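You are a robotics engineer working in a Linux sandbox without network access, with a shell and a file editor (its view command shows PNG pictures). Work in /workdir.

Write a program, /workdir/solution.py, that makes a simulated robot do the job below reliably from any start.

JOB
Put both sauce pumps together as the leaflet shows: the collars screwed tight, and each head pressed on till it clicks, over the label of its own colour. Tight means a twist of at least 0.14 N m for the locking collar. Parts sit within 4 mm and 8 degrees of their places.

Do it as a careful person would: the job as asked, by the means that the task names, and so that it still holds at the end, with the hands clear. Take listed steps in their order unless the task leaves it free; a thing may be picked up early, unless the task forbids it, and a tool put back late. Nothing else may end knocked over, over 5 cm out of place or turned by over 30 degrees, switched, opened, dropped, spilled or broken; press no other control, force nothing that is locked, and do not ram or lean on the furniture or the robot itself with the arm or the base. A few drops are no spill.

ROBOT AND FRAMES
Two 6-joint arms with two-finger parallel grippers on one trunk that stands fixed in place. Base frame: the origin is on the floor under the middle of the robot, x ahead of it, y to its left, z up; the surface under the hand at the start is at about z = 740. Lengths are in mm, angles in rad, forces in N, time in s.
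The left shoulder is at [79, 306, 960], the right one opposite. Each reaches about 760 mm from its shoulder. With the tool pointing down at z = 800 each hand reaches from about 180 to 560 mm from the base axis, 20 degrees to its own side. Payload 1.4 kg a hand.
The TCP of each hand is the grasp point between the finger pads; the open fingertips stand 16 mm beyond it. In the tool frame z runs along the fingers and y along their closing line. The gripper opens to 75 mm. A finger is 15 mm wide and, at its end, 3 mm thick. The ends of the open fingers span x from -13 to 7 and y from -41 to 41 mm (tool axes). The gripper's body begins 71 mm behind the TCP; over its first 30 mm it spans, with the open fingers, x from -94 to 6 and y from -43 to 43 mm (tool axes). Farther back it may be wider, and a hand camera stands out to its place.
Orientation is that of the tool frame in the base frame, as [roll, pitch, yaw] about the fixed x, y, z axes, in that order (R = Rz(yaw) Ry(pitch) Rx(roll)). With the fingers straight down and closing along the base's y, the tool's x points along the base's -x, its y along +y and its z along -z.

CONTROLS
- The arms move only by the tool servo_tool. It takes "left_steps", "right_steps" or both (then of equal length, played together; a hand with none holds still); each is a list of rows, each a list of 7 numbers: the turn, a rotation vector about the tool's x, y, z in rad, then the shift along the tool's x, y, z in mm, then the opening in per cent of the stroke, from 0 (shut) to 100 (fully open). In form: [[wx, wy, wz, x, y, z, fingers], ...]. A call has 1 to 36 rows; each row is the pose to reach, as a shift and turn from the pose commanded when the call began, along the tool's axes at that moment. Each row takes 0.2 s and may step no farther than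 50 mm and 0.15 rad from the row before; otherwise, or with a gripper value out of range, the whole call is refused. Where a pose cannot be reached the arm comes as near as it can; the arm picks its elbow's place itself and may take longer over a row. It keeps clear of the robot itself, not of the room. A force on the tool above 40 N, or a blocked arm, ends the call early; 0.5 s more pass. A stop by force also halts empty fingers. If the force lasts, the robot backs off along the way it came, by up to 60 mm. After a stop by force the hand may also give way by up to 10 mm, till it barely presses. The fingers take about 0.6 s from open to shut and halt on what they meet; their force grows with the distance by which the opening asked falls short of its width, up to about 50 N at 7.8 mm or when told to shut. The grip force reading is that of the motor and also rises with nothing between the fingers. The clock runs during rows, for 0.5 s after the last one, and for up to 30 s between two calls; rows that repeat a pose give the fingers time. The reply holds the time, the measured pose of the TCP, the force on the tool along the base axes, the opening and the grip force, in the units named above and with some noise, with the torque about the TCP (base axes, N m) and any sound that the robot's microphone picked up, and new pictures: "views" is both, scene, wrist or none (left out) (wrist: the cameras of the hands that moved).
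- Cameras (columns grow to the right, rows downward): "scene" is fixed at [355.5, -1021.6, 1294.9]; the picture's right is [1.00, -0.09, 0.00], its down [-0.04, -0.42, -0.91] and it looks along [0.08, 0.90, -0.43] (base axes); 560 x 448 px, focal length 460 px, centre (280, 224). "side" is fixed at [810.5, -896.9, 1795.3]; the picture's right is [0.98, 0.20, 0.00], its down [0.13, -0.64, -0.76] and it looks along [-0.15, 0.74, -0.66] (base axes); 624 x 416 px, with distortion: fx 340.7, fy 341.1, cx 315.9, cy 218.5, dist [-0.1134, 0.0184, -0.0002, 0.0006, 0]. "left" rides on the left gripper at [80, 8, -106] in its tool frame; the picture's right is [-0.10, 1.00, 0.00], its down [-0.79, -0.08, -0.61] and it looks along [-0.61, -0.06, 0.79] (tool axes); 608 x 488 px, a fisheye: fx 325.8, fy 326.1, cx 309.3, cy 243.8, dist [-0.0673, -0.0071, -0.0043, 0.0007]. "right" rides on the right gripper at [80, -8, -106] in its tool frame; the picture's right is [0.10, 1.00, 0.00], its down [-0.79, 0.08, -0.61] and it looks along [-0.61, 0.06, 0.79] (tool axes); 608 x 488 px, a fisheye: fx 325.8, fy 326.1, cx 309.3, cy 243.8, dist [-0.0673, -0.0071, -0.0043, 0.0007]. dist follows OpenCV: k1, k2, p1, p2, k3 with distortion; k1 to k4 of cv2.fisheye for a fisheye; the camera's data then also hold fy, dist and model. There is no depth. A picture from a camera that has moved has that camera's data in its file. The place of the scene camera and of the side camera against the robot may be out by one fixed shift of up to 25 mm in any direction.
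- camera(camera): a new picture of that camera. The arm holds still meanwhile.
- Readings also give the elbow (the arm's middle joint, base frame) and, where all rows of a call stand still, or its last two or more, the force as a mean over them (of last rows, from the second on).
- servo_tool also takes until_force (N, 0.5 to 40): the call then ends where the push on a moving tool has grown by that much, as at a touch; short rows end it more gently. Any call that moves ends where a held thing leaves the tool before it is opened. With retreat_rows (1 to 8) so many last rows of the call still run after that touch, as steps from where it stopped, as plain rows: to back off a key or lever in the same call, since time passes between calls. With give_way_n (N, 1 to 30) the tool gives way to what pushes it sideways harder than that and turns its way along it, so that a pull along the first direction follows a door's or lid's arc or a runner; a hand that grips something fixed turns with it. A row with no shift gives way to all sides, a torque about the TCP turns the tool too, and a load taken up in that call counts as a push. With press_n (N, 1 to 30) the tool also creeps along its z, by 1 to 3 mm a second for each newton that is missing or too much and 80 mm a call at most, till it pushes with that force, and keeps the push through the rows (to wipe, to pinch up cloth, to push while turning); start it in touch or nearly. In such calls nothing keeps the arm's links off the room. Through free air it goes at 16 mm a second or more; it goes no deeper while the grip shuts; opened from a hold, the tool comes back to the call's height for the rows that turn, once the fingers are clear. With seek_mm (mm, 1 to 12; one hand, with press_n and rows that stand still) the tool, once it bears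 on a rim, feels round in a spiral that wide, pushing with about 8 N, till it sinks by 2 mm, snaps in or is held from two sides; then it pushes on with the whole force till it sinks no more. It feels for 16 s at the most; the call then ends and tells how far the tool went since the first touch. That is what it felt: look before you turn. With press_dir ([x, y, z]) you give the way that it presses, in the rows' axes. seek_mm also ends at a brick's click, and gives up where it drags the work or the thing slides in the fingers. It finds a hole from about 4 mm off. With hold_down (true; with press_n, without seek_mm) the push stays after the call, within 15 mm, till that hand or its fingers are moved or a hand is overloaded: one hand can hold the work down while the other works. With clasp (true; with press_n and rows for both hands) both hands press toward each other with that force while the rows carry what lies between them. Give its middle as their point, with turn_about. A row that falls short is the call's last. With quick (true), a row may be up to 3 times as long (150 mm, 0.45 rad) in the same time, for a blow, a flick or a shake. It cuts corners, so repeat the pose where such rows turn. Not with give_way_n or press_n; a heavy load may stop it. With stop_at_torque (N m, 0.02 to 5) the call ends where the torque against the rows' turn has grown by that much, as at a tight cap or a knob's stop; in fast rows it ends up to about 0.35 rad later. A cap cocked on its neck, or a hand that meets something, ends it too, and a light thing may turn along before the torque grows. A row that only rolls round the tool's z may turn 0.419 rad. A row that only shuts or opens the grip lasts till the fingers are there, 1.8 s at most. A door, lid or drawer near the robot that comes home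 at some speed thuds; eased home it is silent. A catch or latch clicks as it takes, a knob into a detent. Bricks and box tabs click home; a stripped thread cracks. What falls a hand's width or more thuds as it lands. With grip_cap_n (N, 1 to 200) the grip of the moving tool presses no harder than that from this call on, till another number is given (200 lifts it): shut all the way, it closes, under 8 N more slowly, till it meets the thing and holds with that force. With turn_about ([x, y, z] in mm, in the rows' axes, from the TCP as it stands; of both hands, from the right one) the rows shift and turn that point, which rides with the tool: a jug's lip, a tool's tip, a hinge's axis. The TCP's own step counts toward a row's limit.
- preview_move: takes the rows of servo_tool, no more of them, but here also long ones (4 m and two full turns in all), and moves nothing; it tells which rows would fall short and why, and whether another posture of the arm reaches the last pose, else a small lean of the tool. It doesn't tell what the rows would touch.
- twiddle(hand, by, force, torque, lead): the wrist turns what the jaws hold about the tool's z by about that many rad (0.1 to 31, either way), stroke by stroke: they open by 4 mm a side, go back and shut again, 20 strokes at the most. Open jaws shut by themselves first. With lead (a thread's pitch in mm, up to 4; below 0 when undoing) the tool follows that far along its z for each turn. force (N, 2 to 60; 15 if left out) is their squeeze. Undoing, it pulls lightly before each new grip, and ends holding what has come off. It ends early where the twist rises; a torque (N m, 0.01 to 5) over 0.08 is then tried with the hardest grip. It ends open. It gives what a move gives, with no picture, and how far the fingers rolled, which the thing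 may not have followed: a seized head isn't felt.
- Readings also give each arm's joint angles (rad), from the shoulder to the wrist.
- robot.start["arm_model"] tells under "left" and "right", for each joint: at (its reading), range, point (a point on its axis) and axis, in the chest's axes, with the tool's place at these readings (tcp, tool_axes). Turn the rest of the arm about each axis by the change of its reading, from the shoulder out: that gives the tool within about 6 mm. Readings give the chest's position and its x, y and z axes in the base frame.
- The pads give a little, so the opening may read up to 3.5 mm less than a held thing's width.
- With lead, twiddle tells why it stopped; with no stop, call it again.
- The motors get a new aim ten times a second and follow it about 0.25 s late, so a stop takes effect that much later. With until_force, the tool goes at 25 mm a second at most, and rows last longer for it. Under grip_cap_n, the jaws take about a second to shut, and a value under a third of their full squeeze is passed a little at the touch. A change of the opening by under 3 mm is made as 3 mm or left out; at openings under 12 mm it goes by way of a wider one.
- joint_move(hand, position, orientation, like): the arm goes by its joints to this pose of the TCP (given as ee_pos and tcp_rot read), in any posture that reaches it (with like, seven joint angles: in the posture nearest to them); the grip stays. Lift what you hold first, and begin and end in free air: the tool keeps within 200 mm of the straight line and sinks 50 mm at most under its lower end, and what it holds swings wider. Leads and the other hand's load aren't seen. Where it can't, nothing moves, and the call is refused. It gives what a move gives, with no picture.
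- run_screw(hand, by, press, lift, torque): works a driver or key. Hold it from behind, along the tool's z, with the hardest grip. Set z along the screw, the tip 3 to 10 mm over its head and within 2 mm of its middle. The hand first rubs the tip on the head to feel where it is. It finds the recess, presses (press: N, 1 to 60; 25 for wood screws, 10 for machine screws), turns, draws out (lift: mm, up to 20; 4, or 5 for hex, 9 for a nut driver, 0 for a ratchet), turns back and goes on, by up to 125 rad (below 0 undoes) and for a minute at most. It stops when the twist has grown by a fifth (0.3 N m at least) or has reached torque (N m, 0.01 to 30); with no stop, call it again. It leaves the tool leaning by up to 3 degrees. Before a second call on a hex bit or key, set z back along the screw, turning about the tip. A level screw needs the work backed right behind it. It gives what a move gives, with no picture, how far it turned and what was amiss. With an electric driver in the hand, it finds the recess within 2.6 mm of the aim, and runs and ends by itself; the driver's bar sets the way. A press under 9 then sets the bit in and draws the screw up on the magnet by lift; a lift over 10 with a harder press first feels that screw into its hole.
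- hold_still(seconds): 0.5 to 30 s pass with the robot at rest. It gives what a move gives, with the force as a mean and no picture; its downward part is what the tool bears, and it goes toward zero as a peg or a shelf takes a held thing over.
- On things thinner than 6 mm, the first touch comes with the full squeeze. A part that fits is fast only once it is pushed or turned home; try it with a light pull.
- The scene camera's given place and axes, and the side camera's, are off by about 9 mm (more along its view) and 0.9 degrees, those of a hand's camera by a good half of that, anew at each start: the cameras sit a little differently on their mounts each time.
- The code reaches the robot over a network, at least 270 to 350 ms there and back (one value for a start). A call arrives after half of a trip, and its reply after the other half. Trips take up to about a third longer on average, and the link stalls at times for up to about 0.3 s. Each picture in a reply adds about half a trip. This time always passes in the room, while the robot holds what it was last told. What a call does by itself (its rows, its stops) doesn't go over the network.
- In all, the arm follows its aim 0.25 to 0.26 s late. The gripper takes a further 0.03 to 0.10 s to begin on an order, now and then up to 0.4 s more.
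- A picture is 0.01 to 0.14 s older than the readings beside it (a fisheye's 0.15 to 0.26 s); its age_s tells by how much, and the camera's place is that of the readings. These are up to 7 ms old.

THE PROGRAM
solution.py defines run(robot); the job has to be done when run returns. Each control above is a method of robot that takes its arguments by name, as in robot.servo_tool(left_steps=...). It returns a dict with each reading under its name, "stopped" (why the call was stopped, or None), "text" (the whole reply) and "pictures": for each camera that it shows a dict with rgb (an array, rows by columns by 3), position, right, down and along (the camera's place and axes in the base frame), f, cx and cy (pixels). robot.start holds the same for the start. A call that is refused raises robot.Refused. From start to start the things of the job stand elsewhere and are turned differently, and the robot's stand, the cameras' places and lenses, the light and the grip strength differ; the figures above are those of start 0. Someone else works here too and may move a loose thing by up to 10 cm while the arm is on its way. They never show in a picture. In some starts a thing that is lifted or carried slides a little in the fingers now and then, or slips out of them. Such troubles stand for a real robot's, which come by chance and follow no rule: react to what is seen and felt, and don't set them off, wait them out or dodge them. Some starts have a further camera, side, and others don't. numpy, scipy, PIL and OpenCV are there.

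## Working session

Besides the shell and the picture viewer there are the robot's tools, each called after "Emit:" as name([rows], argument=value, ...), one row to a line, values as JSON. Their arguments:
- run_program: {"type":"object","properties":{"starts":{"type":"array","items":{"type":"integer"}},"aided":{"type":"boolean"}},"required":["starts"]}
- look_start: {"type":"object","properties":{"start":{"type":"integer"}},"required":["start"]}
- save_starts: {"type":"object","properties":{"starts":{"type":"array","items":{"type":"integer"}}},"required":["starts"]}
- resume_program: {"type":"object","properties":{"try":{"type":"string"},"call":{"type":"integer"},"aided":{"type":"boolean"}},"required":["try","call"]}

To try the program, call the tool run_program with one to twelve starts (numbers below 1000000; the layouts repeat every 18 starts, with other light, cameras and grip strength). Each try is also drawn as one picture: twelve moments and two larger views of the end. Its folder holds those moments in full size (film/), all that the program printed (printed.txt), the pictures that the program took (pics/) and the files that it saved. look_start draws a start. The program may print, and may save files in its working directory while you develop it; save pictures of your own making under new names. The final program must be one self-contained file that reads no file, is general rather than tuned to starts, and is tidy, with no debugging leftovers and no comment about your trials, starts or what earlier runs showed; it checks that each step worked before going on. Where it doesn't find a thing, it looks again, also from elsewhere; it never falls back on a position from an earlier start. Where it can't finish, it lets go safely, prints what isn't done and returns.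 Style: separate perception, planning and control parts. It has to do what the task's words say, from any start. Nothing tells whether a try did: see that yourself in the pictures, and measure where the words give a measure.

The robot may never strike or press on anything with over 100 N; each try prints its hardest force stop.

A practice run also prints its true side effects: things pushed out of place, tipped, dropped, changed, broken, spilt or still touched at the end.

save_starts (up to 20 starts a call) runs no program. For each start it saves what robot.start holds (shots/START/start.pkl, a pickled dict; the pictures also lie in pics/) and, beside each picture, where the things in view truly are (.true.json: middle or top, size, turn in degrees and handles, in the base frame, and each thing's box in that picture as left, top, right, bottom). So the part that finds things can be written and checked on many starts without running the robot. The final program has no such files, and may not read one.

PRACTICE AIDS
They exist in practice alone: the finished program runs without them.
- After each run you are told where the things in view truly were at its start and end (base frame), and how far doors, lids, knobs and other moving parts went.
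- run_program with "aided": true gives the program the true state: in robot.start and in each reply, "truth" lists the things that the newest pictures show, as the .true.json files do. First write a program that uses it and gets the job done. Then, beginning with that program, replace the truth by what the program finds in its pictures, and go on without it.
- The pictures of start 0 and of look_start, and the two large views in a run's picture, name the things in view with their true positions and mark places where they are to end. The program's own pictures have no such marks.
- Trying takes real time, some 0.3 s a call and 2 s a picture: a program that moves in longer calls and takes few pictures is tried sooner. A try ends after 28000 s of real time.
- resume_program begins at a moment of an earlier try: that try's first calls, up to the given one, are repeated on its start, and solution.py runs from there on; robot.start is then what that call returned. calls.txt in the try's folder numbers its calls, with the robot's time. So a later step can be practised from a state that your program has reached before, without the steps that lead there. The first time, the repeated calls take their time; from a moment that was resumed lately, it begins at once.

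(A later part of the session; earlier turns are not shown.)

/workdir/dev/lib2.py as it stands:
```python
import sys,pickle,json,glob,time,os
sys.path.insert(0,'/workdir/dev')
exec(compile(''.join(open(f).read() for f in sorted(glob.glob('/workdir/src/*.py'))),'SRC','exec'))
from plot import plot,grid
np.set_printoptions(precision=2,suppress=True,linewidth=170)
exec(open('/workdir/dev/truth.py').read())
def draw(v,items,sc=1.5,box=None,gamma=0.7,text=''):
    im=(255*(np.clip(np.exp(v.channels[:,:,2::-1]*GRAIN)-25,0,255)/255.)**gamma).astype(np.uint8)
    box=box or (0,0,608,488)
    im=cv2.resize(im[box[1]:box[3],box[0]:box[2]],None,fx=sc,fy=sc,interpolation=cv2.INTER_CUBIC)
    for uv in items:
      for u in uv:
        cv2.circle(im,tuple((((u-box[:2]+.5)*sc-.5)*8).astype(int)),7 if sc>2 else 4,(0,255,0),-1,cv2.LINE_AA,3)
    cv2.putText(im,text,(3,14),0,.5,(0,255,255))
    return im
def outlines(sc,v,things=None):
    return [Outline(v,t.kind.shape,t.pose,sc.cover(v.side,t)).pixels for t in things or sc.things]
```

```bash
cd /workdir && for s in 100 101 103 104; do echo == $s; grep -n "DROP barrel" -A14 runs/038_start$s/log.txt | cut -c1-330 | grep -v bearings; done
```

```text
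== 100
357: 404 DROP barrel 3 [588. 406. 773.]
358- 406 >>> Snag: dropped on purpose: barrel
359- 406     at do > maybe_drop
360- 406     truth sta [471 129 765] y38 t0 jar [511 161 798] y-142 t0 lid [511 161 855] y-142 t0 bar [661 414 767] y-87 t106 spr [553 340 774] y-94 t0 pis [503 417 788] y-94 t0 jar [431  99 798] y38 t0 lid [431  99 855] y-142 t0 bar [430  98 834] y-52 t0 spr [ 563 -140  774] y-90 t0 pis [ 508 -213  788] y-90 t0 col [463 352 752
361- 406 CHECKPOINT snag rss 249 t 1155.0 wall 1581 cpu 130
363- 410   look l 
365- 413   look l 
367- 415   look l 
369- 418   look l 
371- 420   look l 
== 101
229: 262 DROP barrel 6 [492. 366. 800.]
230- 264 >>> Snag: dropped on purpose: barrel
231- 264     at do > maybe_drop
232- 264     truth sta [394  97 765] y-180 t0 jar [445  99 798] y-180 t0 lid [445  99 856] y-179 t0 bar [520 364 801] y-80 t16 spr [479 283 774] y-81 t0 pis [413 346 788] y-81 t0 jar [341  96 798] y0 t0 lid [341  96 856] y180 t0 bar [ 494 -321  799] y-90 t0 spr [ 454 -249  774] y-90 t0 pis [ 399 -322  788] y-90 t0 col [390 273 7
233- 264 CHECKPOINT snag rss 244 t 756.1 wall 1103 cpu 104
235- 268   look l 
237- 271   look l lid:0.50/42
239- 273   look l 
241- 276   look l 
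243- 278   look l 
== 103
213: 243 DROP barrel 3 [ 450. -332.  774.]
214- 245 >>> Snag: dropped on purpose: barrel
215- 245     at do > maybe_drop
216- 245     truth sta [363  66 765] y8 t0 jar [413  74 798] y-172 t0 lid [413  74 855] y-172 t0 bar [461 290 799] y-95 t0 spr [415 221 774] y-95 t0 pis [367 299 788] y-95 t0 jar [310  57 798] y-172 t0 lid [310  57 856] y7 t0 bar [ 519 -328  767] y-94 t95 spr [ 425 -254  774] y-93 t0 pis [ 367 -325  788] y-93 t0 col [326 234 752
217- 245 CHECKPOINT snag rss 230 t 713.5 wall 1036 cpu 99
219- 249   look r 
221- 252   look r 
223- 254   look r 
225- 257   look r 
227- 260   look r 
== 104
287: 331 DROP barrel 4 [517. 347. 781.]
288- 333 >>> Snag: dropped on purpose: barrel
289- 333     at do > maybe_drop
290- 333     truth sta [333  34 765] y113 t0 jar [310  82 798] y-67 t0 lid [310  82 858] y-67 t1 bar [546 339 799] y-78 t32 spr [487 274 774] y-88 t0 pis [429 345 788] y-88 t0 jar [352 -15 798] y-67 t0 lid [352 -15 856] y114 t0 bar [351 -16 834] y-67 t0 spr [ 470 -199  774] y-84 t0 pis [ 423 -277  788] y-84 t0 col [397 276 752] 
291- 333 CHECKPOINT snag rss 246 t 990.9 wall 1358 cpu 116
293- 337   look l 
295- 339   look l stand:0.46/95
297- 341   look l 
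299- 343   look l 
301- 346   look l 
```

```bash
cd /workdir && cat src/f_finder.py
```

```text
# ======================================================================
# Perception: finding things whose place is not known
# ======================================================================

WORK_AREA = np.array([(150.0, -720.0), (760.0, 800.0)])
STANDING = np.eye(4)


def lying(kind, height, slope=0.0, roll=0.0):
    """How a part rests on its side, with the middle of its foot so high and its axis rising by a slope."""
    return pose((-kind.height / 2, 0, height), rotation(EY * (np.pi / 2 - slope)) @ rotation(EZ * roll))


def upside_down(kind):
    return pose(EZ * kind.height, rotation(EY * np.pi))


TOPPLED = {JAR: [lying(JAR, 29), lying(JAR, 43, 0, np.pi / 2)], LID: [upside_down(LID)], BARREL: [lying(BARREL, 13, 0.062)],
           SPRING: [lying(SPRING, 8.8)], PISTON: [lying(PISTON, 11.1, -0.066)], COLLAR: [lying(COLLAR, 18.9)]}


def worth_of_sight(sight):
    """How much a camera tells of a point, from the vector to it: more from near and from above."""
    distance = np.linalg.norm(sight, axis=-1)
    return np.clip(sight[..., 2] / distance * 5 - 2.3, 0, 1) * np.minimum(1, 300 / distance) ** 2


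def sight_of(views, points):
    """How well some views together show each point."""
    return sum((view.in_frame(view.project(points), 40) * ~view.cover.hides(view.camera[:3, 3], points, 10)
                * worth_of_sight(view.camera[:3, 3] - points) for view in views), np.zeros(len(points)))


class FloorPlan:
    """Views laid onto level planes, where a thing's level edges show in their true size and place."""

    def __init__(self, views, area=WORK_AREA, cell=1.5):
        self.views, self.cell, self.low = views, cell, area[0]
        self.size = np.ceil((area[1] - area[0]) / cell / 8).astype(int) * 8
        self.clear = [self._clear_pixels(view) for view in views]

    @staticmethod
    def _clear_pixels(view):
        """Where the picture shows more than the robot's own gripper, at every fourth pixel."""
        pixels = np.dstack(np.meshgrid(*(np.arange(0.0, size, 4) for size in view.size)))
        eye = view.camera[:3, 3]
        hidden = view.cover.hides(eye, eye + 260 * view.rays(pixels.reshape(-1, 2)), 4).reshape(pixels.shape[:2])
        return (view.in_frame(pixels) & ~hidden).astype(np.float32)

    def place_of(self, rows, columns):
        return self.low + self.cell * np.stack([columns, rows], -1)

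    def layers(self, z):
        """For each view: the window of the plan that it shows at that height, its pixels there, and their weight."""
        columns, rows = np.meshgrid(*(np.arange(3.5, size, 8) for size in self.size))
        points = np.dstack([self.place_of(rows, columns), np.full(rows.shape, z)])
        for view, clear in zip(self.views, self.clear):
            pixels = view.project(points)
            weight = view.in_frame(pixels) * worth_of_sight(view.camera[:3, 3] - points)
            if weight.any():
                coarse = ndimage.find_objects((weight > 0).astype(int))[0]
                pixels, weight = (cv2.resize(a[coarse].astype(np.float32), None, fx=8, fy=8) for a in (pixels, weight))
                window = tuple(slice(8 * part.start, 8 * part.stop) for part in coarse)
                yield view, window, pixels, cv2.erode(weight * interpolate(clear, pixels / 4), np.ones((7, 7)))

    def edges(self, z, cue, border):
        """For each way of the normal, a map of the edges on which the views agree, with a blank border."""
        total = np.zeros((*self.size[::-1], 16), np.float32)
        weights = np.full(self.size[::-1], 0.25, np.float32)
        for view, window, pixels, weight in self.layers(z):
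            total[window] += spread_out(oriented_edges(view.sample(pixels), cue)) * weight[..., None]
            weights[window] += weight
        total /= weights[..., None]
        return np.pad(total.astype(np.uint8).transpose(2, 0, 1), ((0, 0), (border, border), (border, border)))

    def likely_places(self, kind, rest, count):
        """The poses at which a thing that rests in this way matches the plan best."""
        points, outs, cues = level_edges(kind.shape, rest)
        sorts = list(zip(np.round(points[:, 2] / 4) * 4 + TABLE + TRAY_FLOOR / 2, cues))
        folds = kind.folds if rest[2, 2] ** 2 > 0.99 else 1
        radius = np.linalg.norm(points[:, :2], axis=1).max() / self.cell
        maps = {sort: self.edges(*sort, int(radius) + 2) for sort in set(sorts) if sorts.count(sort) > 2}
        best, best_yaws = np.zeros(self.size[::-1], np.uint16), np.zeros(self.size[::-1])
        for yaw in np.arange(0, 2 * np.pi / folds, max(2.5 / radius, 0.05)) if folds else [0]:
            turn, score = rotation(EZ * yaw).T, np.zeros_like(best)
            cells = np.rint((points @ turn)[:, :2] / self.cell).astype(int) + int(radius) + 2
            for sort, (column, row), way in zip(sorts, cells, way_of(outs @ turn)):
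                if sort in maps:
                    score += maps[sort][way, row:row + self.size[1], column:column + self.size[0]]
            best_yaws[score > best] = yaw
            best = np.maximum(best, score)
        rows, columns = np.nonzero((best == ndimage.maximum_filter(best, int(16 / self.cell))) & (best > 0))
        order = np.argsort(best[rows, columns])[::-1][:count]
        return [upright(*self.place_of(row, column), TABLE + TRAY_FLOOR / 2, best_yaws[row, column]) @ rest
                for row, column in zip(rows[order], columns[order])]

    def cloth(self):
        """The heap of dull red cloth on the table, as slabs where all views show its colour."""
        pieces = []
        for z in TABLE + np.arange(12.5, 165, 25):
            votes, weights = (np.zeros(self.size[::-1], np.float32) for _ in range(2))
            for view, window, pixels, weight in self.layers(z):
                red, green, blue, _ = np.moveaxis(view.sample(pixels), -1, 0)
                votes[window] += weight * ((red - green > 0.2) & (green - blue < 0.2))
                weights[window] += weight
            filled = cv2.morphologyEx((votes > 0.8 * weights + 0.05).astype(np.uint8), cv2.MORPH_CLOSE, np.ones((3, 3)))
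            filled = cv2.morphologyEx(filled, cv2.MORPH_OPEN, np.ones((int(42 / self.cell) | 1,) * 2))
            filled = cv2.erode(filled, np.ones((int(10 / self.cell) | 1,) * 2))
            tile = int(70 / self.cell)
            for row, column in itertools.product(*(range(0, size, tile) for size in filled.shape)):
                cells = np.argwhere(filled[row:row + tile, column:column + tile])
                if len(cells) > 4 * tile:
                    corners = self.place_of(*(cv2.convexHull(cells.astype(np.int32))[:, 0] + (row, column)).T)
                    pieces.append((Solid([(*c, z + dz) for c in corners for dz in (-12.5, 12.5)], 12.0), np.eye(4)))
        return Bulk(pieces)


def level_edges(shape, rest, count=90):
    """Points, ways out and cues of the level edges that a resting thing shows from above."""
    found = []
    for k in range(8):
        eye = apply(inverse(rest), 400 * EZ + 200 * rotation(EZ * (k + 0.5) * np.pi / 4)[0])
        rows = shape.seen_from(eye)
        rows = rows[~shape.bulk(np.eye(4)).hides(eye, rows[:, :3], -0.4)]
        points, tangents, outs = apply(rest, rows[:, :3]), rows[:, 3:6] @ rest[:3, :3].T, rows[:, 6:9] @ rest[:3, :3].T
        across = np.cross(tangents, EZ)
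        across *= np.where((across * outs).sum(1) < 0, -1, 1)[:, None]
        found.append(np.c_[points, across, rows[:, 9]][np.abs(tangents[:, 2]) < 0.25])
    found = np.vstack(found)
    found = found[np.random.default_rng(0).permutation(len(found))[:count]]
    return found[:, :3], found[:, 3:6], found[:, 6].astype(int)


def weigh(views, kind, place, cover):
    """Fits a likely place in the nearest views together; gives the pose and how well it fits."""
    middle = apply(place, EZ * kind.height / 2)
    views = [view for view in views if view.in_frame(view.project(middle), 25)
             and not (view.cover + cover).hides(view.camera[:3, 3], middle[None], 0)[0]]
    views = sorted(views, key=lambda view: np.linalg.norm(view.camera[:3, 3] - middle))[:4]
    for covariance in (spread(2.5, 2.5, 0.01, 0.06), spread(0.6, 0.6, 0.003, 0.01), spread(0.3, 0.3, 0.002, 0.005)):
        fits = [fit_shape(view, kind.shape, place, covariance, view.cover + cover) for view in views] + [NO_FIT]
        information = sum(fit.information for fit in fits) + np.linalg.inv(covariance)
        place = nudged(place, np.linalg.solve(information, sum(fit.evidence for fit in fits)))
    return place, joint_quality(fits, 8)


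def sight_stand(scene, views):
    """Finds the stand in one of these views of one arm whose errors are not yet known, and learns from it."""
    best, best_merit = None, 0
    for view in views:
        scene.aim(view)
        for place in FloorPlan([view], cell=4.0).likely_places(STAND, STANDING, 2):
            sight = unit(place[:3, 3] - view.camera[:3, 3])
            covariance = spread(5, 5, 0.05, 0.05) + block_diag(18 ** 2 * np.outer(sight, sight), np.zeros((3, 3)))
            fit = fit_shape(view, STAND.shape, place, covariance, view.cover)
            merit = (fit.quality - 0.45) * fit.extent
            if merit > best_merit:
                best, best_merit = (view, nudged(place, fit.twist)), merit
    if best is None:
        return None
    view, place = best
    stand = next((thing for thing in scene.things if thing.kind is STAND), None)
    stand = stand or scene.add(STAND, upright(*place[:2, 3], TABLE, yaw_of(place)), spread(50, 0.05, 0.0003, 0.3))
    scene.seen_at(view, stand, place)
    return stand


def trays_of(scene):
    return [thing for thing in scene.things if thing.kind in TRAYS.values()]


def floor_at(scene, point):
    """The height of the tray's floor or the table there."""
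    in_tray = any((np.abs(apply(inverse(tray.pose), point)[:2]) < TRAY_HALF).all() for tray in trays_of(scene))
    return TABLE + TRAY_FLOOR * in_tray


def cup_places(scene, kind):
    if kind.name not in CUPS:
        return []
    x, y, _ = CUPS[kind.name]
    return [tray.pose @ pose((x if tray.kind is TRAYS["left"] else -x, y, TRAY_FLOOR)) for tray in trays_of(scene)]


def resting(scene, place, rest=STANDING):
    """The pose nearest to a place in which a thing rests on the floor in that way."""
    foot = place @ inverse(rest)
    return upright(*foot[:2, 3], floor_at(scene, foot[:3, 3]), yaw_of(foot)) @ rest


def find_trays(scene, views, stand):
    for side, kind in TRAYS.items():
        if any(tray.kind is kind for tray in trays_of(scene)):
            continue
        own = [view for view in views if view.side == side]
        area = WORK_AREA.copy()
        area[SIDES.index(side), 1] = stand.pose[1, 3]
        places = [upright(*place[:2, 3], TABLE, yaw_of(place) + flip) for flip in (0, np.pi)
                  for place in FloorPlan(own, area, 4.0).likely_places(kind, STANDING, 2)]
        place, quality = max((weigh(own, kind, place, stand.bulk()) for place in places), key=lambda found: found[1])
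        if quality > GOOD_FIT:
            scene.add(kind, upright(*place[:2, 3], TABLE, yaw_of(place)), spread(4, 0.05, 0.0003, 0.02))


def find_places(scene, plan, kind, count, rests, hunches):
    """Places for things of a kind with how well they fit, the best first, apart from the things that are known."""
    cover = scene.bulk()
    taken = [(thing.kind, thing.pose) for thing in scene.things if not (thing.lost or thing in trays_of(scene))]

    def vacant(place):
        return all(np.linalg.norm((place - other)[:2, 3]) > 15 and kind.shape.bulk(place).gap(sort.shape.bulk(other), 0) > -3
                   for sort, other in taken)

    guesses = [(resting(scene, place, rest), rest) for rest in rests for place in plan.likely_places(kind, rest, 3 * count + 3)]
    guesses += [(place, STANDING) for place in cup_places(scene, kind)]
    weighed = [(*weigh(plan.views, kind, place, cover), rest) for place, rest in guesses if vacant(place)]
    found = [weigh(plan.views, kind, place, cover) for place in hunches]
    for place, quality, rest in sorted(weighed, key=lambda entry: -entry[1]):
        if vacant(place):
            found.append((resting(scene, place, rest), quality))
            taken.append((kind, place))
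    return sorted(found, key=lambda entry: -entry[1])


def learn_layout(scene, views):
    """Finds the stand and the trays in the first views of both arms, and with them the arms' errors."""
    stand = None
    for side in SIDES:
        own = [view for view in views if view.side == side]
        for view in own[:2]:
            scene.study_fingers(view)
        stand = sight_stand(scene, own) or stand
        for view in own:
            scene.study(view, scene.things)
    if stand:
        find_trays(scene, views, stand)
        review(scene, views)
    return stand


def review(scene, views):
    """Goes over all views once more, so that each one's camera is placed by all that is known by now."""
    present = scene.stances()
    for view in views:
        scene.study(view, scene.things)
    scene.doubt_again()
    for side in SIDES:
        for view in [view for view in views if view.side == side][:2]:
            scene.study_fingers(view)
    for view in views:
        scene.study(view, scene.things)
    scene.take_stances(present)
```

```bash
cd /workdir && cat dev/lg.sh; dev/lg.sh 038_start9 140 200 260; echo; dev/lg.sh 038_start9 255 300 260
```

```text
#!/bin/bash
# lg.sh RUN_startN from to [width]
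awk -v a=${2:-0} -v b=${3:-99999} '$1>=a && $1<=b' /workdir/runs/$1/log.txt | grep -v "^ *[0-9]* *File\|~~~\|head pan\|bearings.*\] $" | sed -E 's/ +/ /g;s/\[ /[/g;s/ sd \[[^]]*\]//;s/measured off/m/;s/aimed off/a/' | cut -c1-${4:-170}
 140 look r *stand:0.80/263 *jar:0.73/56
 141 look l *stand:0.70/98 *jar:0.68/136
 141 m [0.5 0.8 -42.8] rot [0.4 0. -0.8] q 0.69 st 0.0 | jar [386 233 798] y-102 t0 sta [375 181 765] y78 t0
 142 >>> Done: fitting the red pump's jar
 142 CHECKPOINT fitting the yellow pump's lid rss 250 t 431.4 wall 698 cpu 75
 142 TAKE lid right at [429. -252. 743.] tilt 0 pitch 20 cost 3.9 h 16
 145 look r *lid:0.71/145
 147 SHIFTED FAR lid
 147 look r *lid:0.43/214
 151 SHIFTED FAR lid
 151 look r *lid:0.75/156
 156 gripped 49.2 23.1 place [7.4 -0. 32.1] F [-1.2 0.1 -0.3] M [-0.02 0. -0.01]
 157 ! servo_tool stopped in row 6 (right hand): the held thing left the tool; the commanded pose is now the measured one ['stopped in row 6 (right hand): the held thing left the tool; the commanded pose is now the measured one'] 69.6 31.6
 157 >>> Snag: a part slipped out of the right hand
 157 at do > fetch > pick_up > rise > slide > trace > follow > play > notice_drops
 157 truth sta [375 181 765] y78 t0 jar [386 233 798] y-102 t0 lid [432 608 754] y-92 t0 bar [593 519 799] y-92 t0 spr [550 448 774] y-92 t0 pis [498 523 788] y-92 t0 jar [363 130 798] y-101 t0 lid [468 -225 754] y112 t0 bar [534 -343 795] y-72 t0 spr [513 -90
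 157 CHECKPOINT snag rss 250 t 476.7 wall 742 cpu 77
 164 look r 
 167 look r 
 169 look r 
 171 look r 
 173 look r 
 173 finds lid 5 views [482 -227 744]/t0:0.75 [532 -405 740]/t0:0.27
 174 TAKE lid right at [482. -227. 744.] tilt 0 pitch 20 cost 4.0 h 16
 176 look r *lid:0.77/136
 178 look r *lid:0.81/145
 180 look r piston:0.47/116 *lid:0.77/142
 181 gripped 49.2 21.0 place [7.2 -0. 31.9] F [-0.2 0.2 4.5] M [0.01 0.23 0. ]
 183 look r *lid:0.78/140
 186 look r *jar:0.69/79
 188 look l *jar:0.52/76 *lid:0.65/119
 189 look r *jar:0.66/81 *lid:0.69/188
 189 m [-1.7 -1.2 12.6] rot [-1.3 0.5 -1. ] q 0.67 st 0.1 | lid [361 129 874] y-101 t2 jar [363 130 798] y-101 t0
 191 a [-1.1 0.3 6.1] rot [0.4 -0.4 -0. ] at mouth [-1.8 -0.69]
 192 look l *jar:0.48/70 *lid:0.65/120
 193 look r *jar:0.69/81 *lid:0.69/190
 193 m [-1.7 2.2 6.9] rot [0.7 -0.5 -0.2] q 0.67 st 0.0 | lid [361 132 869] y-101 t1 jar [363 130 798] y-101 t0
 196 a [0.4 1.7 7.3] rot [0.7 -0.4 -0.1] at mouth [-0.42 0.51]
 197 dipped off [0. 1. -1.2] rot [0. 0. -0.1] at mouth [0.17 1.22] F [-2.3 -3. 4.4] M [0.09 0.06 -0.03]
 198 look l *jar:0.26/41 *lid:0.66/103
 199 look r *jar:0.72/76 *lid:0.67/164
 199 m [-0.3 1.2 -0.8] rot [0.3 -0.3 -0.1] q 0.67 st 0.1 | lid [363 131 861] y-101 t1 jar [363 130 798] y-101 t0

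 255 look r *jar:0.98/13 *lid:0.78/44
 256 look l *jar:0.96/20 *lid:0.68/165
 256 m [0.2 -0.3 -5.5] rot [-0. -0.6 -0.2] q 0.70 st 0.1 | lid [386 232 856] y-102 t0 jar [386 233 798] y-102 t0
 260 look r *jar:0.98/13 *lid:0.72/68
 261 look l *jar:0.95/15 *lid:0.73/174
 261 m [0.2 -0.3 -5.4] rot [0. -0.5 -0.2] q 0.72 st 0.1 | lid [386 232 856] y-102 t0 jar [386 232 798] y-102 t0
 262 >>> Done: fitting the red pump's lid
 262 CHECKPOINT fitting the yellow pump's barrel rss 250 t 743.6 wall 1094 cpu 96
 262 TAKE barrel right at [546. -349. 740.] tilt 0 pitch 30 cost 2.3 h 95
 265 look r *barrel:0.68/125
 267 look r *barrel:0.70/144
 269 look r *barrel:0.76/159
 272 gripped 24.8 30.8 place [52.8 -0. 100.2] F [0.2 0.1 0.1] M [0.02 -0.03 -0.04]
 274 look r *barrel:0.75/140
 276 look r *lid:0.74/87
 278 look l *lid:0.73/81 *barrel:0.66/86
 279 look r *lid:0.74/84 *barrel:0.71/139
 279 m [-5. -4.3 8.2] rot [-1.7 0.5 0.3] q 0.69 st 0.5 | bar [359 126 921] y-12 t2 lid [363 130 855] y-102 t0
 280 ! servo_tool stopped in row 2 (right hand): the force on the tool passed its limit at 40 N (the readings are from after the stop); the commanded pose is now the measured one ['stops so far: 1, the hardest at 40 N', 'stopped in row 2 (right hand): the forc
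 280 >>> Snag: the right arm stopped: stopped in row 2 (right hand): the force on the tool passed its limit at 40 N (the readings are from after the stop); the commanded pose is now the measured one
 280 at do > enter > take_aim > settle > land > play
 280 truth sta [375 181 765] y78 t0 jar [386 232 798] y-102 t0 lid [386 232 856] y-102 t0 bar [593 519 799] y-92 t0 pis [498 523 788] y-92 t0 jar [363 130 798] y-102 t0 lid [363 130 855] y-102 t0 bar [359 126 921] y-12 t2 spr [513 -90 774] y-90 t0 pis [458 -16
 280 CHECKPOINT snag rss 250 t 788.0 wall 1151 cpu 99
 281 ! servo_tool None ['stops so far: 1, the hardest at 40 N'] 70.4 24.8
 282 ! servo_tool None ['stops so far: 1, the hardest at 40 N'] 70.4 24.8
 283 ! joint_move None ['stops so far: 1, the hardest at 40 N'] 70.4 24.8
 284 ! servo_tool None ['stops so far: 1, the hardest at 40 N'] 70.4 24.8
 285 ! joint_move None ['stops so far: 1, the hardest at 40 N'] 70.4 24.8
 286 ! servo_tool None ['stops so far: 1, the hardest at 40 N'] 70.4 24.8
 286 SHIFTED barrel
 286 look r *barrel:0.78/141
 286 SET DOWN [427. -234. 744.]
 287 ! servo_tool None ['stops so far: 1, the hardest at 40 N'] 70.4 24.8
 288 ! servo_tool None ['stops so far: 1, the hardest at 40 N'] 70.4 24.8
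 288 look r *barrel:0.75/140
 289 ! servo_tool None ['stops so far: 1, the hardest at 40 N'] 70.4 24.8
 290 ! servo_tool None ['stops so far: 1, the hardest at 40 N'] 70.4 24.8
 291 ! servo_tool None ['stops so far: 1, the hardest at 40 N'] 70.4 24.8
 292 ! servo_tool None ['stops so far: 1, the hardest at 40 N'] 70.4 24.8
 293 ! servo_tool None ['stops so far: 1, the hardest at 40 N'] 70.4 24.8
 294 ! servo_tool None ['stops so far: 1, the hardest at 40 N'] 70.4 24.8
 294 lowered (0, 2) off [49.8 -362.6 -116. ] rot [-0.2 0.1 -32.5] F [-1.1 0.3 5.9] M [-0.06 0.17 -0.02]
 295 ! servo_tool None ['stops so far: 1, the hardest at 40 N'] 70.4 24.8
 296 ! servo_tool None ['stops so far: 1, the hardest at 40 N'] 70.4 37.8
 297 ! servo_tool None ['stops so far: 1, the hardest at 40 N'] 70.4 37.8
 298 ! servo_tool None ['stops so far: 1, the hardest at 40 N'] 70.4 37.8
 298 look r *barrel:0.65/145
 298 TAKE barrel right at [422. -235. 744.] tilt 0 pitch 30 cost 2.2 h 95
 299 ! servo_tool None ['stops so far: 1, the hardest at 40 N'] 70.4 47.8
 300 ! servo_tool None ['stops so far: 1, the hardest at 40 N'] 70.4 47.8
 300 look r *barrel:0.59/125
```

```bash
cd /workdir && dev/lg.sh 038_start12 268 300 300; echo; dev/lg.sh 038_start100 56 135 260
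```

```text
 269 look l *lid:0.70/61 *barrel:0.62/45
 270 look r *lid:0.75/99 *barrel:0.71/84
 270 m [-0.6 -1.8 -80.1] rot [-0.1 0.1 -0.3] q 0.68 st 0.3 | bar [360 81 834] y-79 t0 lid [361 82 855] y-79 t0
 271 >>> Done: fitting the yellow pump's barrel
 271 CHECKPOINT fitting the red pump's barrel rss 247 t 778.1 wall 1178 cpu 101
 271 TAKE barrel left at [498. 508. 744.] tilt 0 pitch 20 cost 1.2 h 95
 274 look l *barrel:0.70/104
 276 look l *barrel:0.68/121
 279 look l *barrel:0.63/137
 280 gripped 25.2 28.2 place [33.6 -0. 107.2] F [-1.4 -0.2 4.4] M [-0.11 0.04 -0.03]
 281 ! servo_tool stopped in row 6 (left hand): the held thing left the tool; the commanded pose is now the measured one ['stopped in row 6 (left hand): the held thing left the tool; the commanded pose is now the measured one'] 12.4 38.4
 281 >>> Snag: a part slipped out of the left hand
 281 at do > fetch > pick_up > rise > slide > trace > follow > play > notice_drops
 281 truth sta [353 135 765] y100 t0 jar [342 186 798] y-79 t0 lid [342 186 856] y-80 t0 bar [494 508 799] y-84 t0 spr [463 431 774] y-84 t0 pis [400 498 788] y-84 t0 jar [361 82 798] y-80 t0 lid [361 82 855] y-79 t0 bar [360 81 834] y-79 t0 spr [460 -92 774] y-88 t0 pis [407 -166 788] y-88 t0 col [
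 281 CHECKPOINT snag rss 247 t 804.1 wall 1206 cpu 102
 288 look l 
 291 look l 
 293 look l 
 295 look l 
 297 look l 
 297 finds barrel 5 views [497 509 744]/t0:0.58 [463 363 740]/t0:0.31
 300 look l 

 58 look r *jar:0.71/149
 60 look r *jar:0.72/172
 62 look r *jar:0.63/192
 64 gripped 57.6 15.8 place [28. -0. 93.1] F [-1.2 0.3 -0.6] M [0. -0.01 0.01]
 66 look r *jar:0.69/171
 66 SET DOWN [475. -34. 740.]
 68 look r *jar:0.57/171
 71 lowered (0, 2) off [44.8 -130.5 -48.4] rot [0.1 0.2 22. ] F [-1.1 -0.1 6.4] M [-0.13 -0.14 0.01]
 75 look r *jar:0.69/168
 75 TAKE jar left at [474. -36. 740.] tilt 0 pitch 20 cost 1.5 h 80
 78 look l *jar:0.73/156
 80 look l *jar:0.68/180
 83 look l *jar:0.50/191
 85 gripped 57.6 15.4 place [29.2 -0. 93.4] F [-1.9 0.6 0.4] M [0.02 0.01 0. ]
 87 look l *jar:0.57/175
 89 look l *stand:0.77/202
 91 look r *stand:0.73/100 *jar:0.85/106
 92 look l *stand:0.75/205 *jar:0.54/173
 92 m [-2.4 0.1 9.7] rot [-2.1 -0.6 -0.2] q 0.65 st 0.0 | jar [428 99 850] y38 t2 sta [471 129 765] y38 t0
 94 a [-0.1 0.5 4.1] rot [-0. -0.1 0.2] at mouth [-1.63 1.33]
 95 look r *stand:0.76/93 *jar:0.88/106
 96 look l *stand:0.75/198 *jar:0.47/174
 96 m [0.5 0.1 5.3] rot [-0.1 -0.1 0.1] q 0.62 st 0.0 | jar [431 97 846] y38 t0 sta [471 129 765] y38 t0
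 97 a [2.3 -1.4 7.2] rot [-0.9 -0.7 0.1] at mouth [-0.22 0.04]
 98 dipped off [-1.9 0.1 -5. ] rot [0.1 0.8 0. ] at mouth [0.05 -0.98] F [-1.2 -0.7 -0.7] M [-0.01 -0.01 0. ]
 99 look r *stand:0.70/77 *jar:0.93/81
 100 look l *stand:0.72/193 *jar:0.56/151
 100 m [-2. 0.5 -5.5] rot [-0.1 0.5 0.1] q 0.69 st 0.1 | jar [429 98 835] y38 t1 sta [471 129 765] y38 t0
 101 lowered (0, 3) off [-1.8 -0.3 -30.2] rot [-0. 0.5 0. ] F [-1.2 -0.9 0.3] M [-0.06 -0.01 0.01]
 102 look r *stand:0.69/76 *jar:0.86/74
 103 look l *stand:0.74/198 *jar:0.56/144
 103 m [-2. 0.6 -30.7] rot [0. 0.4 0.1] q 0.66 st 0.1 | jar [429 98 810] y38 t1 sta [471 129 765] y38 t0
 104 lowered (3, 3) off [-3. 1.5 -42.2] rot [0.1 0.7 0.1] F [-1.7 0.6 8.8] M [-0.11 -0.16 0.01]
 105 look r *stand:0.68/79 *jar:0.87/66
 106 look l *stand:0.72/198 *jar:0.65/140
 106 m [-1.8 0.6 -42. ] rot [0. 0.3 0.2] q 0.72 st 0.1 | jar [429 98 799] y38 t1 sta [471 129 765] y38 t0
 110 look r *stand:0.68/77 *jar:0.74/87
 111 look l *stand:0.68/218 *jar:0.22/139
 111 m [-2.4 -0.5 -41.2] rot [-4.8 6.1 0.3] q 0.42 st 0.1 | jar [429 98 798] y38 t0 sta [471 129 765] y38 t0
 111 >>> Snag: the jar does not sit right
 111 at do > check
 111 truth sta [471 129 765] y38 t0 jar [589 493 796] y-94 t0 lid [440 504 754] y-94 t0 bar [598 410 799] y-94 t0 spr [553 340 774] y-94 t0 pis [503 417 788] y-94 t0 jar [429 98 798] y38 t0 lid [382 -291 754] y-173 t0 bar [583 -385 795] y180 t0 spr [563 -140 7
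 111 CHECKPOINT snag rss 249 t 358.2 wall 578 cpu 69
 114 TAKE jar left at [426. 95. 749.] tilt 8 pitch 10 cost 1.4 h 80
 116 SHIFTED jar
 116 look l *jar:0.51/123
 118 SHIFTED FAR jar
 118 look l *jar:0.46/138
 122 look l *jar:0.40/163
 122 >>> Snag: the jar is not where it was
 122 at do > take_again > take > grip > inspect
 122 truth sta [471 129 765] y38 t0 jar [589 493 796] y-94 t0 lid [440 504 754] y-94 t0 bar [598 410 799] y-94 t0 spr [553 340 774] y-94 t0 pis [503 417 788] y-94 t0 jar [429 98 798] y38 t0 lid [382 -291 754] y-173 t0 bar [583 -385 795] y180 t0 spr [563 -140 7
 122 CHECKPOINT snag rss 249 t 392.6 wall 611 cpu 72
 126 look r 
 129 look l stand:0.37/89
 131 look l 
 133 look l 
 135 look l 
 135 finds jar 5 views [427 96 746]/t0:0.67 [427 96 746]/t0:0.67
```

```bash
cd /workdir && cat dev/vw.py dev/ck.py; grep -h "slipped" -B4 runs/037_start{9,10,12}/log.txt | grep -v bearings | cut -c1-200; sed -n 278,284p runs/038_start9/calls.txt | cut -c1-400; ls runs/038_start9 | head -50
```

```text
# usage: vw.py run n1,n2,.. [half-size] [scale] [overlay 0/1] [cols]
exec(open('/workdir/dev/lib2.py').read())
ALLK={k.name:k for k in (STAND,*TRAYS.values(),JAR,LID,BARREL,SPRING,PISTON,COLLAR,*HEADS.values())}
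def load_looks(run):
    d=glob.glob(f'/workdir/runs/{run}*')[0];L=pickle.load(open(d+'/looks.pkl','rb'))
    pics=sorted(glob.glob(d+'/pics/*.png'),key=lambda f:int(os.path.basename(f).split('_')[0]))
    if 'k' in L[0]:
        for l in L: l['file']=pics[l['k']]
    else:
        for l,p in zip(L,pics[-len(L):]): l['file']=p
    return {l['n']:l for l in L}
def view_of(l):
    f,c,dist=l['lens']
    v=View(dict(rgb=cv2.imread(l['file'])[:,:,::-1],f=f[0],fy=f[1],cx=c[0],cy=c[1],dist=dist,position=l['camera'][:3,3],right=l['camera'][:3,0],down=l['camera'][:3,1],along=l['camera'][:3,2]),l['side'],None)
    return v
def cover_of(l,but):
    return Bulk([pc for i,(n,p,fo,lost,h) in enumerate(l['things']) if i!=but and not lost for pc in ALLK[n].shape.bulk(p).pieces]+[pc for t,o in l['tools'].values() for pc in gripper_bulk(t,o).pieces])
def show(l,half=90,sc=2.5,overlay=1):
    v=view_of(l);fo=[(n,p) for n,p,f,_,h in l['things'] if f]
    held=[(n,p) for n,p,f,_,h in l['things'] if h]
    items=[Outline(v,ALLK[n].shape,p,cover_of(l,i)).pixels for i,(n,p,f,lost,h) in enumerate(l['things']) if not lost] if overlay else []
    box=None
    if half and fo:
        n,p=(held or fo)[-1];u=v.project(apply(p,EZ*(8 if held else ALLK[n].height*float(os.environ.get("ZF",.6)))));u=np.clip(u,(half,half*.8),(608-half,488-half*.8)).astype(int)
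        box=(u[0]-half,u[1]-int(half*.8),u[0]+half,u[1]+int(half*.8))
    return draw(v,items,sc,box,0.7,'%d %s'%(l['n'],l['side']))
if __name__=='__main__':
    a=sys.argv;L=load_looks(a[1]);half=int(a[3]) if len(a)>3 else 90;sc=float(a[4]) if len(a)>4 else 2.5
    ov=[int(c) for c in a[5]] if len(a)>5 else [1]
    cv2.imwrite('/workdir/v/a.jpg',grid([show(L[int(n)],half,sc,o) for n in a[2].split(',') for o in ov],int(a[6]) if len(a)>6 else 2),[1,88])
# load a checkpoint offline
exec(open('/workdir/dev/lib2.py').read())
ALLK={k.name:k for k in (STAND,*TRAYS.values(),JAR,LID,BARREL,SPRING,PISTON,COLLAR,*HEADS.values())}
class Upk(pickle.Unpickler):
    def persistent_load(s,p): return None if p[0]=='robot' else ALLK[p[1]] if p[0]=='kind' else globals()[p[1]]
def load_ck(run,n):
    job=Upk(open(f'/workdir/runs/{run}/ck_{n}.pkl','rb')).load()
    for s in job.seats: s.fitting=FITTINGS[s.part.kind]
    for a in job.scene.arms.values():
        if not hasattr(a,'barred'): a.barred=[];a.lens.size=np.array([608,488])
    return job
 176   look l *jar:0.61/184
 179  gripped 57.7 16.5 place [44.   0.  86.7] F [ 1.2 -0.3  0. ] M [ 0.02 -0.01  0.  ]
 181   look l *jar:0.77/170
 182    ! servo_tool stopped in row 7 (left hand): the held thing left the tool; the commanded pose is now the measured one ['stopped in row 7 (left hand): the held thing left the tool; the commanded 
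 182 >>> Snag: a part slipped out of the left hand
--
 340   look r *barrel:0.71/138
 346   look r *barrel:0.77/144
 354  gripped 25.5 26.2 place [65.7 -0.  91.4] F [-1.  -0.4  0.3] M [0.03 0.05 0.01]
 355    ! servo_tool stopped in row 6 (right hand): the held thing left the tool; the commanded pose is now the measured one ['stopped in row 6 (right hand): the held thing left the tool; the commande
 355 >>> Snag: a part slipped out of the right hand
--
 447   look l *barrel:0.55/141
 454  gripped 24.8 28.9 place [ 52.2   0.  100.9] F [-3.2  0.   0. ] M [0.01 0.02 0.  ]
 456   look l piston:0.46/30 *barrel:0.55/134
 457    ! servo_tool stopped in row 4 (left hand): the held thing left the tool; the commanded pose is now the measured one ['stopped in row 4 (left hand): the held thing left the tool; the commanded 
 457 >>> Snag: a part slipped out of the left hand
278 784.6 s servo_tool
279 786.3 s servo_tool
280 788.0 s servo_tool
281 790.6 s servo_tool
282 797.2 s servo_tool
283 798.2 s joint_move
284 802.1 s servo_tool
calls.txt
ck_0.pkl
ck_100.pkl
ck_142.pkl
ck_157.pkl
ck_228.pkl
ck_262.pkl
ck_280.pkl
ck_343.pkl
ck_384.pkl
ck_425.pkl
ck_463.pkl
ck_49.pkl
ck_504.pkl
ck_544.pkl
ck_578.pkl
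ck_703.pkl
ck_740.pkl
ck_864.pkl
ck_929.pkl
ck_991.pkl
film
film.png
log.txt
looks.pkl
pics
printed.txt
solution.py
```

```bash
cd /workdir && cat src/e_scene.py
```

```text
# ======================================================================
# Perception: one Kalman filter over the arms' errors and the things' poses
# ======================================================================

SIDES = ("left", "right")
# The read joints, how hard each is driven (-1 to 1), and the fingers' opening.
Stance = namedtuple("Stance", "joints drive opening")
# An arm's errors: its joints' offsets, play and sag, the twists of its base and camera, and a rest that drifts.
OFFSET, PLAY, SAG, BASE, MOUNT, REST = (slice(k, k + 6) for k in range(0, 36, 6))
USUAL_ERRORS = np.r_[np.zeros(6), -0.0036, -0.0014, -0.0008, -0.0019, -0.0023, -0.0014, 0, 0, 0, 0.008, 0.018, 0,
                     np.zeros(18)]
ERROR_SPREAD = np.r_[0.012, 0.014, 0.017, 0.05, 0.035, 0.045, np.full(6, 0.0008), 0, 0.001, 0.001, 0.008, 0.01, 0,
                     8, 8, 9, 0.02, 0.022, 0, 4.5, 4, 5, 0.006, 0.006, 0.006, 1.1, 1.1, 1.1, 0.004, 0.004, 0.004]
SHAPE_ERROR = np.diag(np.square([0.12, 0.12, 0.12, 0.002, 0.002, 0.002]))
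SCALE_ERROR = 0.009
GOOD_FIT = 0.33


def spread(level, vertical, tilt, yaw):
    """The covariance of a twist."""
    return np.diag(np.square([level, level, vertical, tilt, tilt, yaw]))


NUDGE = spread(2.5, 0.1, 0.002, 0.04)
ASTRAY = spread(4, 4, 0.014, 0.014)


class Arm:
    """Where an arm's hand and camera truly are, from its readings and the errors learnt so far."""

    def __init__(self, side, start, slot):
        self.side, self.slot = side, slot
        self.kinematics = Kinematics(start["arm_model"][side], np.array(start["chest position"]))
        self.errors = USUAL_ERRORS.copy()
        self.lens = View(start["pictures"][side], side, None)
        self.mount = inverse(read_tool(start, side)) @ self.lens.camera
        self.stance = Stance(self.kinematics.solve(read_tool(start, side)), np.zeros(6), start[side + "_grip_width"])
        self.abode = self.stance.joints
        self.barred = []
        self.refresh()

    def refresh(self):
        joints, drive, _ = self.stance
        self.load = self.kinematics.gravity(joints)
        self.bias = self.errors[OFFSET] + self.errors[SAG] * self.load
        self.footing = nudged(pose(self.kinematics.base), self.errors[BASE]) @ pose(-self.kinematics.base)
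        tool, points, axes = self.kinematics.forward(joints + self.bias + self.errors[PLAY] * drive)
        self.points, self.axes = apply(self.footing, points), axes @ self.footing[:3, :3].T
        self.tool = nudged(self.footing @ tool, self.errors[REST])
        self.eye = nudged(self.mount, self.errors[MOUNT])

    def joint_rates(self):
        """The twist about the base frame's origin for a turn of each joint."""
        return np.vstack([np.cross(self.points, self.axes).T, self.axes.T])

    def rates(self, of_camera):
        """The twist of the tool or the camera about the base frame's origin for each of the errors."""
        joints = self.joint_rates()
        mount = about(-apply(self.tool, self.eye[:3, 3])) @ block_diag(*[self.tool[:3, :3]] * 2)
        return np.hstack([joints, joints * self.stance.drive, joints * self.load, about(-self.points[0]),
                          mount * of_camera, about(-self.tool[:3, 3])])

    def joints_for(self, tools):
        return self.kinematics.solve(inverse(self.footing) @ tools) - self.bias

    def tool_at(self, joints):
        return self.footing @ self.kinematics.tool(joints + self.bias)

    def hand_bulk(self, tool, opening):
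        return gripper_bulk(tool, opening) + Bulk([(CAMERA_STALK, tool), (CAMERA_BODY, tool @ self.eye)])

    def links_at(self, joints):
        _, points, axes = self.kinematics.forward(joints + self.bias)
        return link_bulk(apply(self.footing, points), axes)

    def bulk(self):
        return self.hand_bulk(self.tool, self.stance.opening) + self.links_at(self.stance.joints)


def read_tool(reply, side):
    roll, pitch, yaw = reply[side + "_tcp_rot"]
    return pose(reply[side + "_ee_pos"], rotation(EZ * yaw) @ rotation(EY * pitch) @ rotation(EX * roll))


class Thing:
    """A thing on the table; while an arm holds it, its place is counted in that tool's frame."""

    def __init__(self, kind, place, slot):
        self.kind, self.place, self.slot = kind, place, slot
        self.holder = None
        self.lost = self.fitted = False

    @property
    def pose(self):
        return self.holder.tool @ self.place if self.holder else self.place

    @property
    def middle(self):
        return apply(self.pose, EZ * self.kind.height / 2)

    def bulk(self):
        return self.kind.shape.bulk(self.pose)

    def give(self, *amounts):
        """The covariance of the held thing's twist, if it gives by such amounts (tool axes) between the pads."""
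        root = about(self.place[:3, 3] - PAD) * amounts
        return root @ root.T

    def slack(self):
        """How the thing may have moved unnoticed."""
        return self.give(2.5, 0.2, 2.5, 0.005, 0.06, 0.02) if self.holder else NUDGE


class Scene:
    """All that is known of the arms and the things, with the covariance of it."""

    def __init__(self, start):
        size = len(ERROR_SPREAD)
        self.arms = {side: Arm(side, start, slice(k * size, (k + 1) * size)) for k, side in enumerate(SIDES)}
        self.covariance = np.diag(np.tile(ERROR_SPREAD, 2) ** 2)
        self.things = []
        self.clutter = Bulk()

    def stances(self):
        return {side: arm.stance for side, arm in self.arms.items()}

    def take_stances(self, stances):
        """Takes new readings. An arm's rest of error wanders a little with each move, and fades as it goes elsewhere."""
        for side, stance in stances.items():
            arm = self.arms[side]
            rest = np.arange(len(self.covariance))[arm.slot][REST]
            away = np.linalg.norm(stance.joints - arm.abode)
            if away > 0.2:
                kept, arm.abode = np.exp(-away / 0.7), stance.joints
                arm.errors[REST] *= kept
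                self.covariance[rest] *= kept
                self.covariance[:, rest] *= kept
                wander = 1 - kept ** 2
            else:
                wander = np.linalg.norm(stance.joints - arm.stance.joints) + 0.004 * np.abs(stance.drive - arm.stance.drive).sum()
            self.covariance[rest, rest] += wander * ERROR_SPREAD[REST] ** 2
            arm.stance = stance
            arm.refresh()

    def unsettle(self, arm, share):
        """Allows that an arm's rest of error has changed by a share of its usual size."""
        self.covariance[arm.slot, arm.slot][REST, REST] += np.diag((share * ERROR_SPREAD[REST]) ** 2)

    def add(self, kind, place, covariance):
        thing = Thing(kind, place, slice(len(self.covariance), len(self.covariance) + 6))
        self.covariance = block_diag(self.covariance, covariance)
        self.things.append(thing)
        return thing

    def put(self, thing, place, covariance):
        """Forgets what was known of a thing's pose, for this."""
        thing.place, thing.holder, thing.lost = place, None, False
        self.covariance[thing.slot] = self.covariance[:, thing.slot] = 0
        self.covariance[thing.slot, thing.slot] = covariance

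    def lose(self, thing):
        """The thing is not where it was; its pose is only kept as a hint."""
        self.put(thing, thing.pose, NUDGE)
        thing.lost = True

    def loosen(self, thing, covariance):
        self.covariance[thing.slot, thing.slot] += covariance

    def jostle(self, things, pivot, covariance):
        """Allows that some things have moved together, by a twist about a pivot."""
        rates = np.zeros((len(self.covariance), 6))
        for thing in things:
            rates[thing.slot] = about(thing.pose[:3, 3] - pivot)
        self.covariance += rates @ covariance @ rates.T

    def hand_over(self, thing, holder):
        """From now on the thing rides with an arm's tool or, with None, stays where it is."""
        place, rates = thing.pose, self._rates(thing)
        if holder:
            rates[:, holder.slot] -= holder.rates(False)
        rates = about(place[:3, 3]) @ rates
        if holder:
            rates, place = block_diag(*[holder.tool[:3, :3].T] * 2) @ rates, inverse(holder.tool) @ place
        change = np.eye(len(self.covariance))
        change[thing.slot] = rates
        self.covariance = change @ self.covariance @ change.T
        thing.place, thing.holder = place, holder

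    def _rates(self, thing):
        """A thing's twist about the base frame's origin for each number of the filter's state."""
        rates = np.zeros((6, len(self.covariance)))
        rates[:, thing.slot] = about(-thing.pose[:3, 3])
        if thing.holder:
            rates[:, thing.slot] = rates[:, thing.slot] @ block_diag(*[thing.holder.tool[:3, :3]] * 2)
            rates[:, thing.holder.slot] = thing.holder.rates(False)
        return rates

    def doubt_between(self, thing, other, point):
        """The covariance of the point's shift on one thing against the other."""
        rates = (about(point) @ (self._rates(thing) - self._rates(other)))[:3]
        return rates @ self.covariance @ rates.T

    def _absorb(self, rates, information, evidence):
        across = self.covariance @ rates.T
        gain = across @ np.linalg.inv(np.eye(len(rates)) + information @ rates @ across)
        self.covariance = self.covariance - gain @ information @ across.T
        self.covariance = (self.covariance + self.covariance.T) / 2
        change = gain @ evidence
        for arm in self.arms.values():
            arm.errors += change[arm.slot]
            arm.refresh()
        for thing in self.things:
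            thing.place = nudged(thing.place, change[thing.slot])

    def insist(self, thing, weights, amount, noise):
        """Takes it as known, within noise, that the weighted sum of the thing's own twist is that amount."""
        rates = np.zeros((1, len(self.covariance)))
        rates[0, thing.slot] = weights
        self._absorb(rates, np.array([[noise ** -2]]), np.array([amount * noise ** -2]))

    def relate(self, thing, other, place, covariance):
        """Takes it as known, within the covariance of a twist, that the thing has this pose against the other."""
        rates = about(thing.pose[:3, 3]) @ (self._rates(thing) - self._rates(other))
        information = np.linalg.inv(covariance)
        self._absorb(rates, information, information @ difference(place, thing.pose))

    def _absorb_fit(self, rates, fit, sight=np.zeros(3)):
        """Learns from a fit, allowing that the shape is not exact and that its size tells its distance only so well."""
        depth = np.r_[SCALE_ERROR * sight, 0, 0, 0]
        damping = np.linalg.inv(np.eye(6) + fit.information @ (SHAPE_ERROR + np.outer(depth, depth)))
        self._absorb(rates, damping @ fit.information, damping @ fit.evidence)

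    def bulk(self, but=()):
        """All that is known to be on the table or in a hand."""
        return self.clutter + Bulk(piece for thing in self.things if thing not in but and not thing.lost
                                   for piece in thing.bulk().pieces)

    def cover(self, side, but=()):
        """What may hide things from an arm's camera."""
        return sum((gripper_bulk(arm.tool, arm.stance.opening) if arm.side == side else arm.bulk()
                    for arm in self.arms.values()), self.bulk(but))

    def aim(self, view):
        """Sets the view's camera where the filter has it."""
        self.take_stances(view.stances)
        arm = self.arms[view.side]
        view.camera = arm.tool @ arm.eye
        view.cover = gripper_bulk(arm.tool, arm.stance.opening)
        return arm

    def _rates_in(self, view, thing):
        """A thing's twist against a view's camera for each number of the filter's state."""
        arm = self.aim(view)
        rates = self._rates(thing)
        rates[:, arm.slot] -= arm.rates(True)
        return about(thing.pose[:3, 3]) @ rates

    def fit(self, view, thing, looser=np.zeros((6, 6))):
        """Fits a thing in a view without learning from it."""
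        rates = self._rates_in(view, thing)
        covariance = rates @ self.covariance @ rates.T + rates[:, thing.slot] @ looser @ rates[:, thing.slot].T
        return fit_shape(view, thing.kind.shape, thing.pose, covariance + SHAPE_ERROR, self.cover(view.side, [thing]))

    def take_bearings(self, view, things):
        """Allows that the view's camera is farther off than expected, if all these things together fit better so."""
        arm = self.aim(view)
        origin = pose(arm.tool[:3, 3])
        group = Group([(thing.kind.shape, inverse(origin) @ thing.pose) for thing in things])
        rates = about(origin[:3, 3] - things[0].pose[:3, 3]) @ self._rates_in(view, things[0])
        expected = rates @ self.covariance @ rates.T + SHAPE_ERROR
        near, far = (fit_shape(view, group, origin, covariance, self.cover(view.side, things))
                     for covariance in (expected, expected + ASTRAY))
        fit = far if (far.quality - near.quality) * far.extent > 4 else near
        if fit.quality > GOOD_FIT:
            damping = np.linalg.inv(np.eye(6) + fit.information @ spread(0.8, 0.8, 0.003, 0.003))
            information = damping @ fit.information
            if fit.twist @ information @ np.linalg.solve(np.eye(6) + expected @ information, fit.twist) > 14:
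                self.covariance[arm.slot, arm.slot][REST, REST] += ASTRAY
            self._absorb(rates, information, damping @ fit.evidence)
        return fit

    def seen_at(self, view, thing, place):
        """Learns that a thing shows roughly at this place in a view."""
        rates, information = self._rates_in(view, thing), np.linalg.inv(spread(3, 3, 0.015, 0.01))
        self._absorb(rates, information, information @ difference(place, thing.pose))

    def doubt_again(self):
        """Keeps the estimates but forgets how sure it was of the arms, to go over the same views once more."""
        size = 2 * len(ERROR_SPREAD)
        self.covariance = block_diag(np.diag(np.tile(ERROR_SPREAD, 2) ** 2) / 4, self.covariance[size:, size:])

    def study_fingers(self, view):
        """Learns from the fingers in a view how its camera sits on the hand."""
        arm = self.aim(view)
        rates = np.zeros((6, len(self.covariance)))
        rates[:, arm.slot] = about(arm.tool[:3, 3]) @ (arm.rates(False) - arm.rates(True))
        fit = fit_shape(view, fingers_shape(arm.stance.opening), arm.tool, rates @ self.covariance @ rates.T, Bulk())
        if fit.quality > 0.45:
            self._absorb_fit(rates, fit)
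        return fit

    def study(self, view, things, shifty=()):
        """Learns from how these things show in a view, one after the other; gives their fits.

        The shifty ones are also looked for some way off, and taken to have moved if they fit better there.
        """
        fits = {}
        for thing in things:
            if not thing.lost:
                fits[thing] = self.fit(view, thing)
                for slack, enough in ((thing.slack(), 0.75), (9 * thing.slack(), 0.5)):
                    if thing in shifty and fits[thing].quality < enough:
                        elsewhere = self.fit(view, thing, slack)
                        if (elsewhere.quality - max(fits[thing].quality, GOOD_FIT) - 0.04) * elsewhere.extent > 8:
                            self.loosen(thing, slack)
                            fits[thing] = elsewhere
                if fits[thing].quality > GOOD_FIT:
                    self._absorb_fit(self._rates_in(view, thing), fits[thing], thing.pose[:3, 3] - view.camera[:3, 3])
        self.aim(view)
        return fits
```

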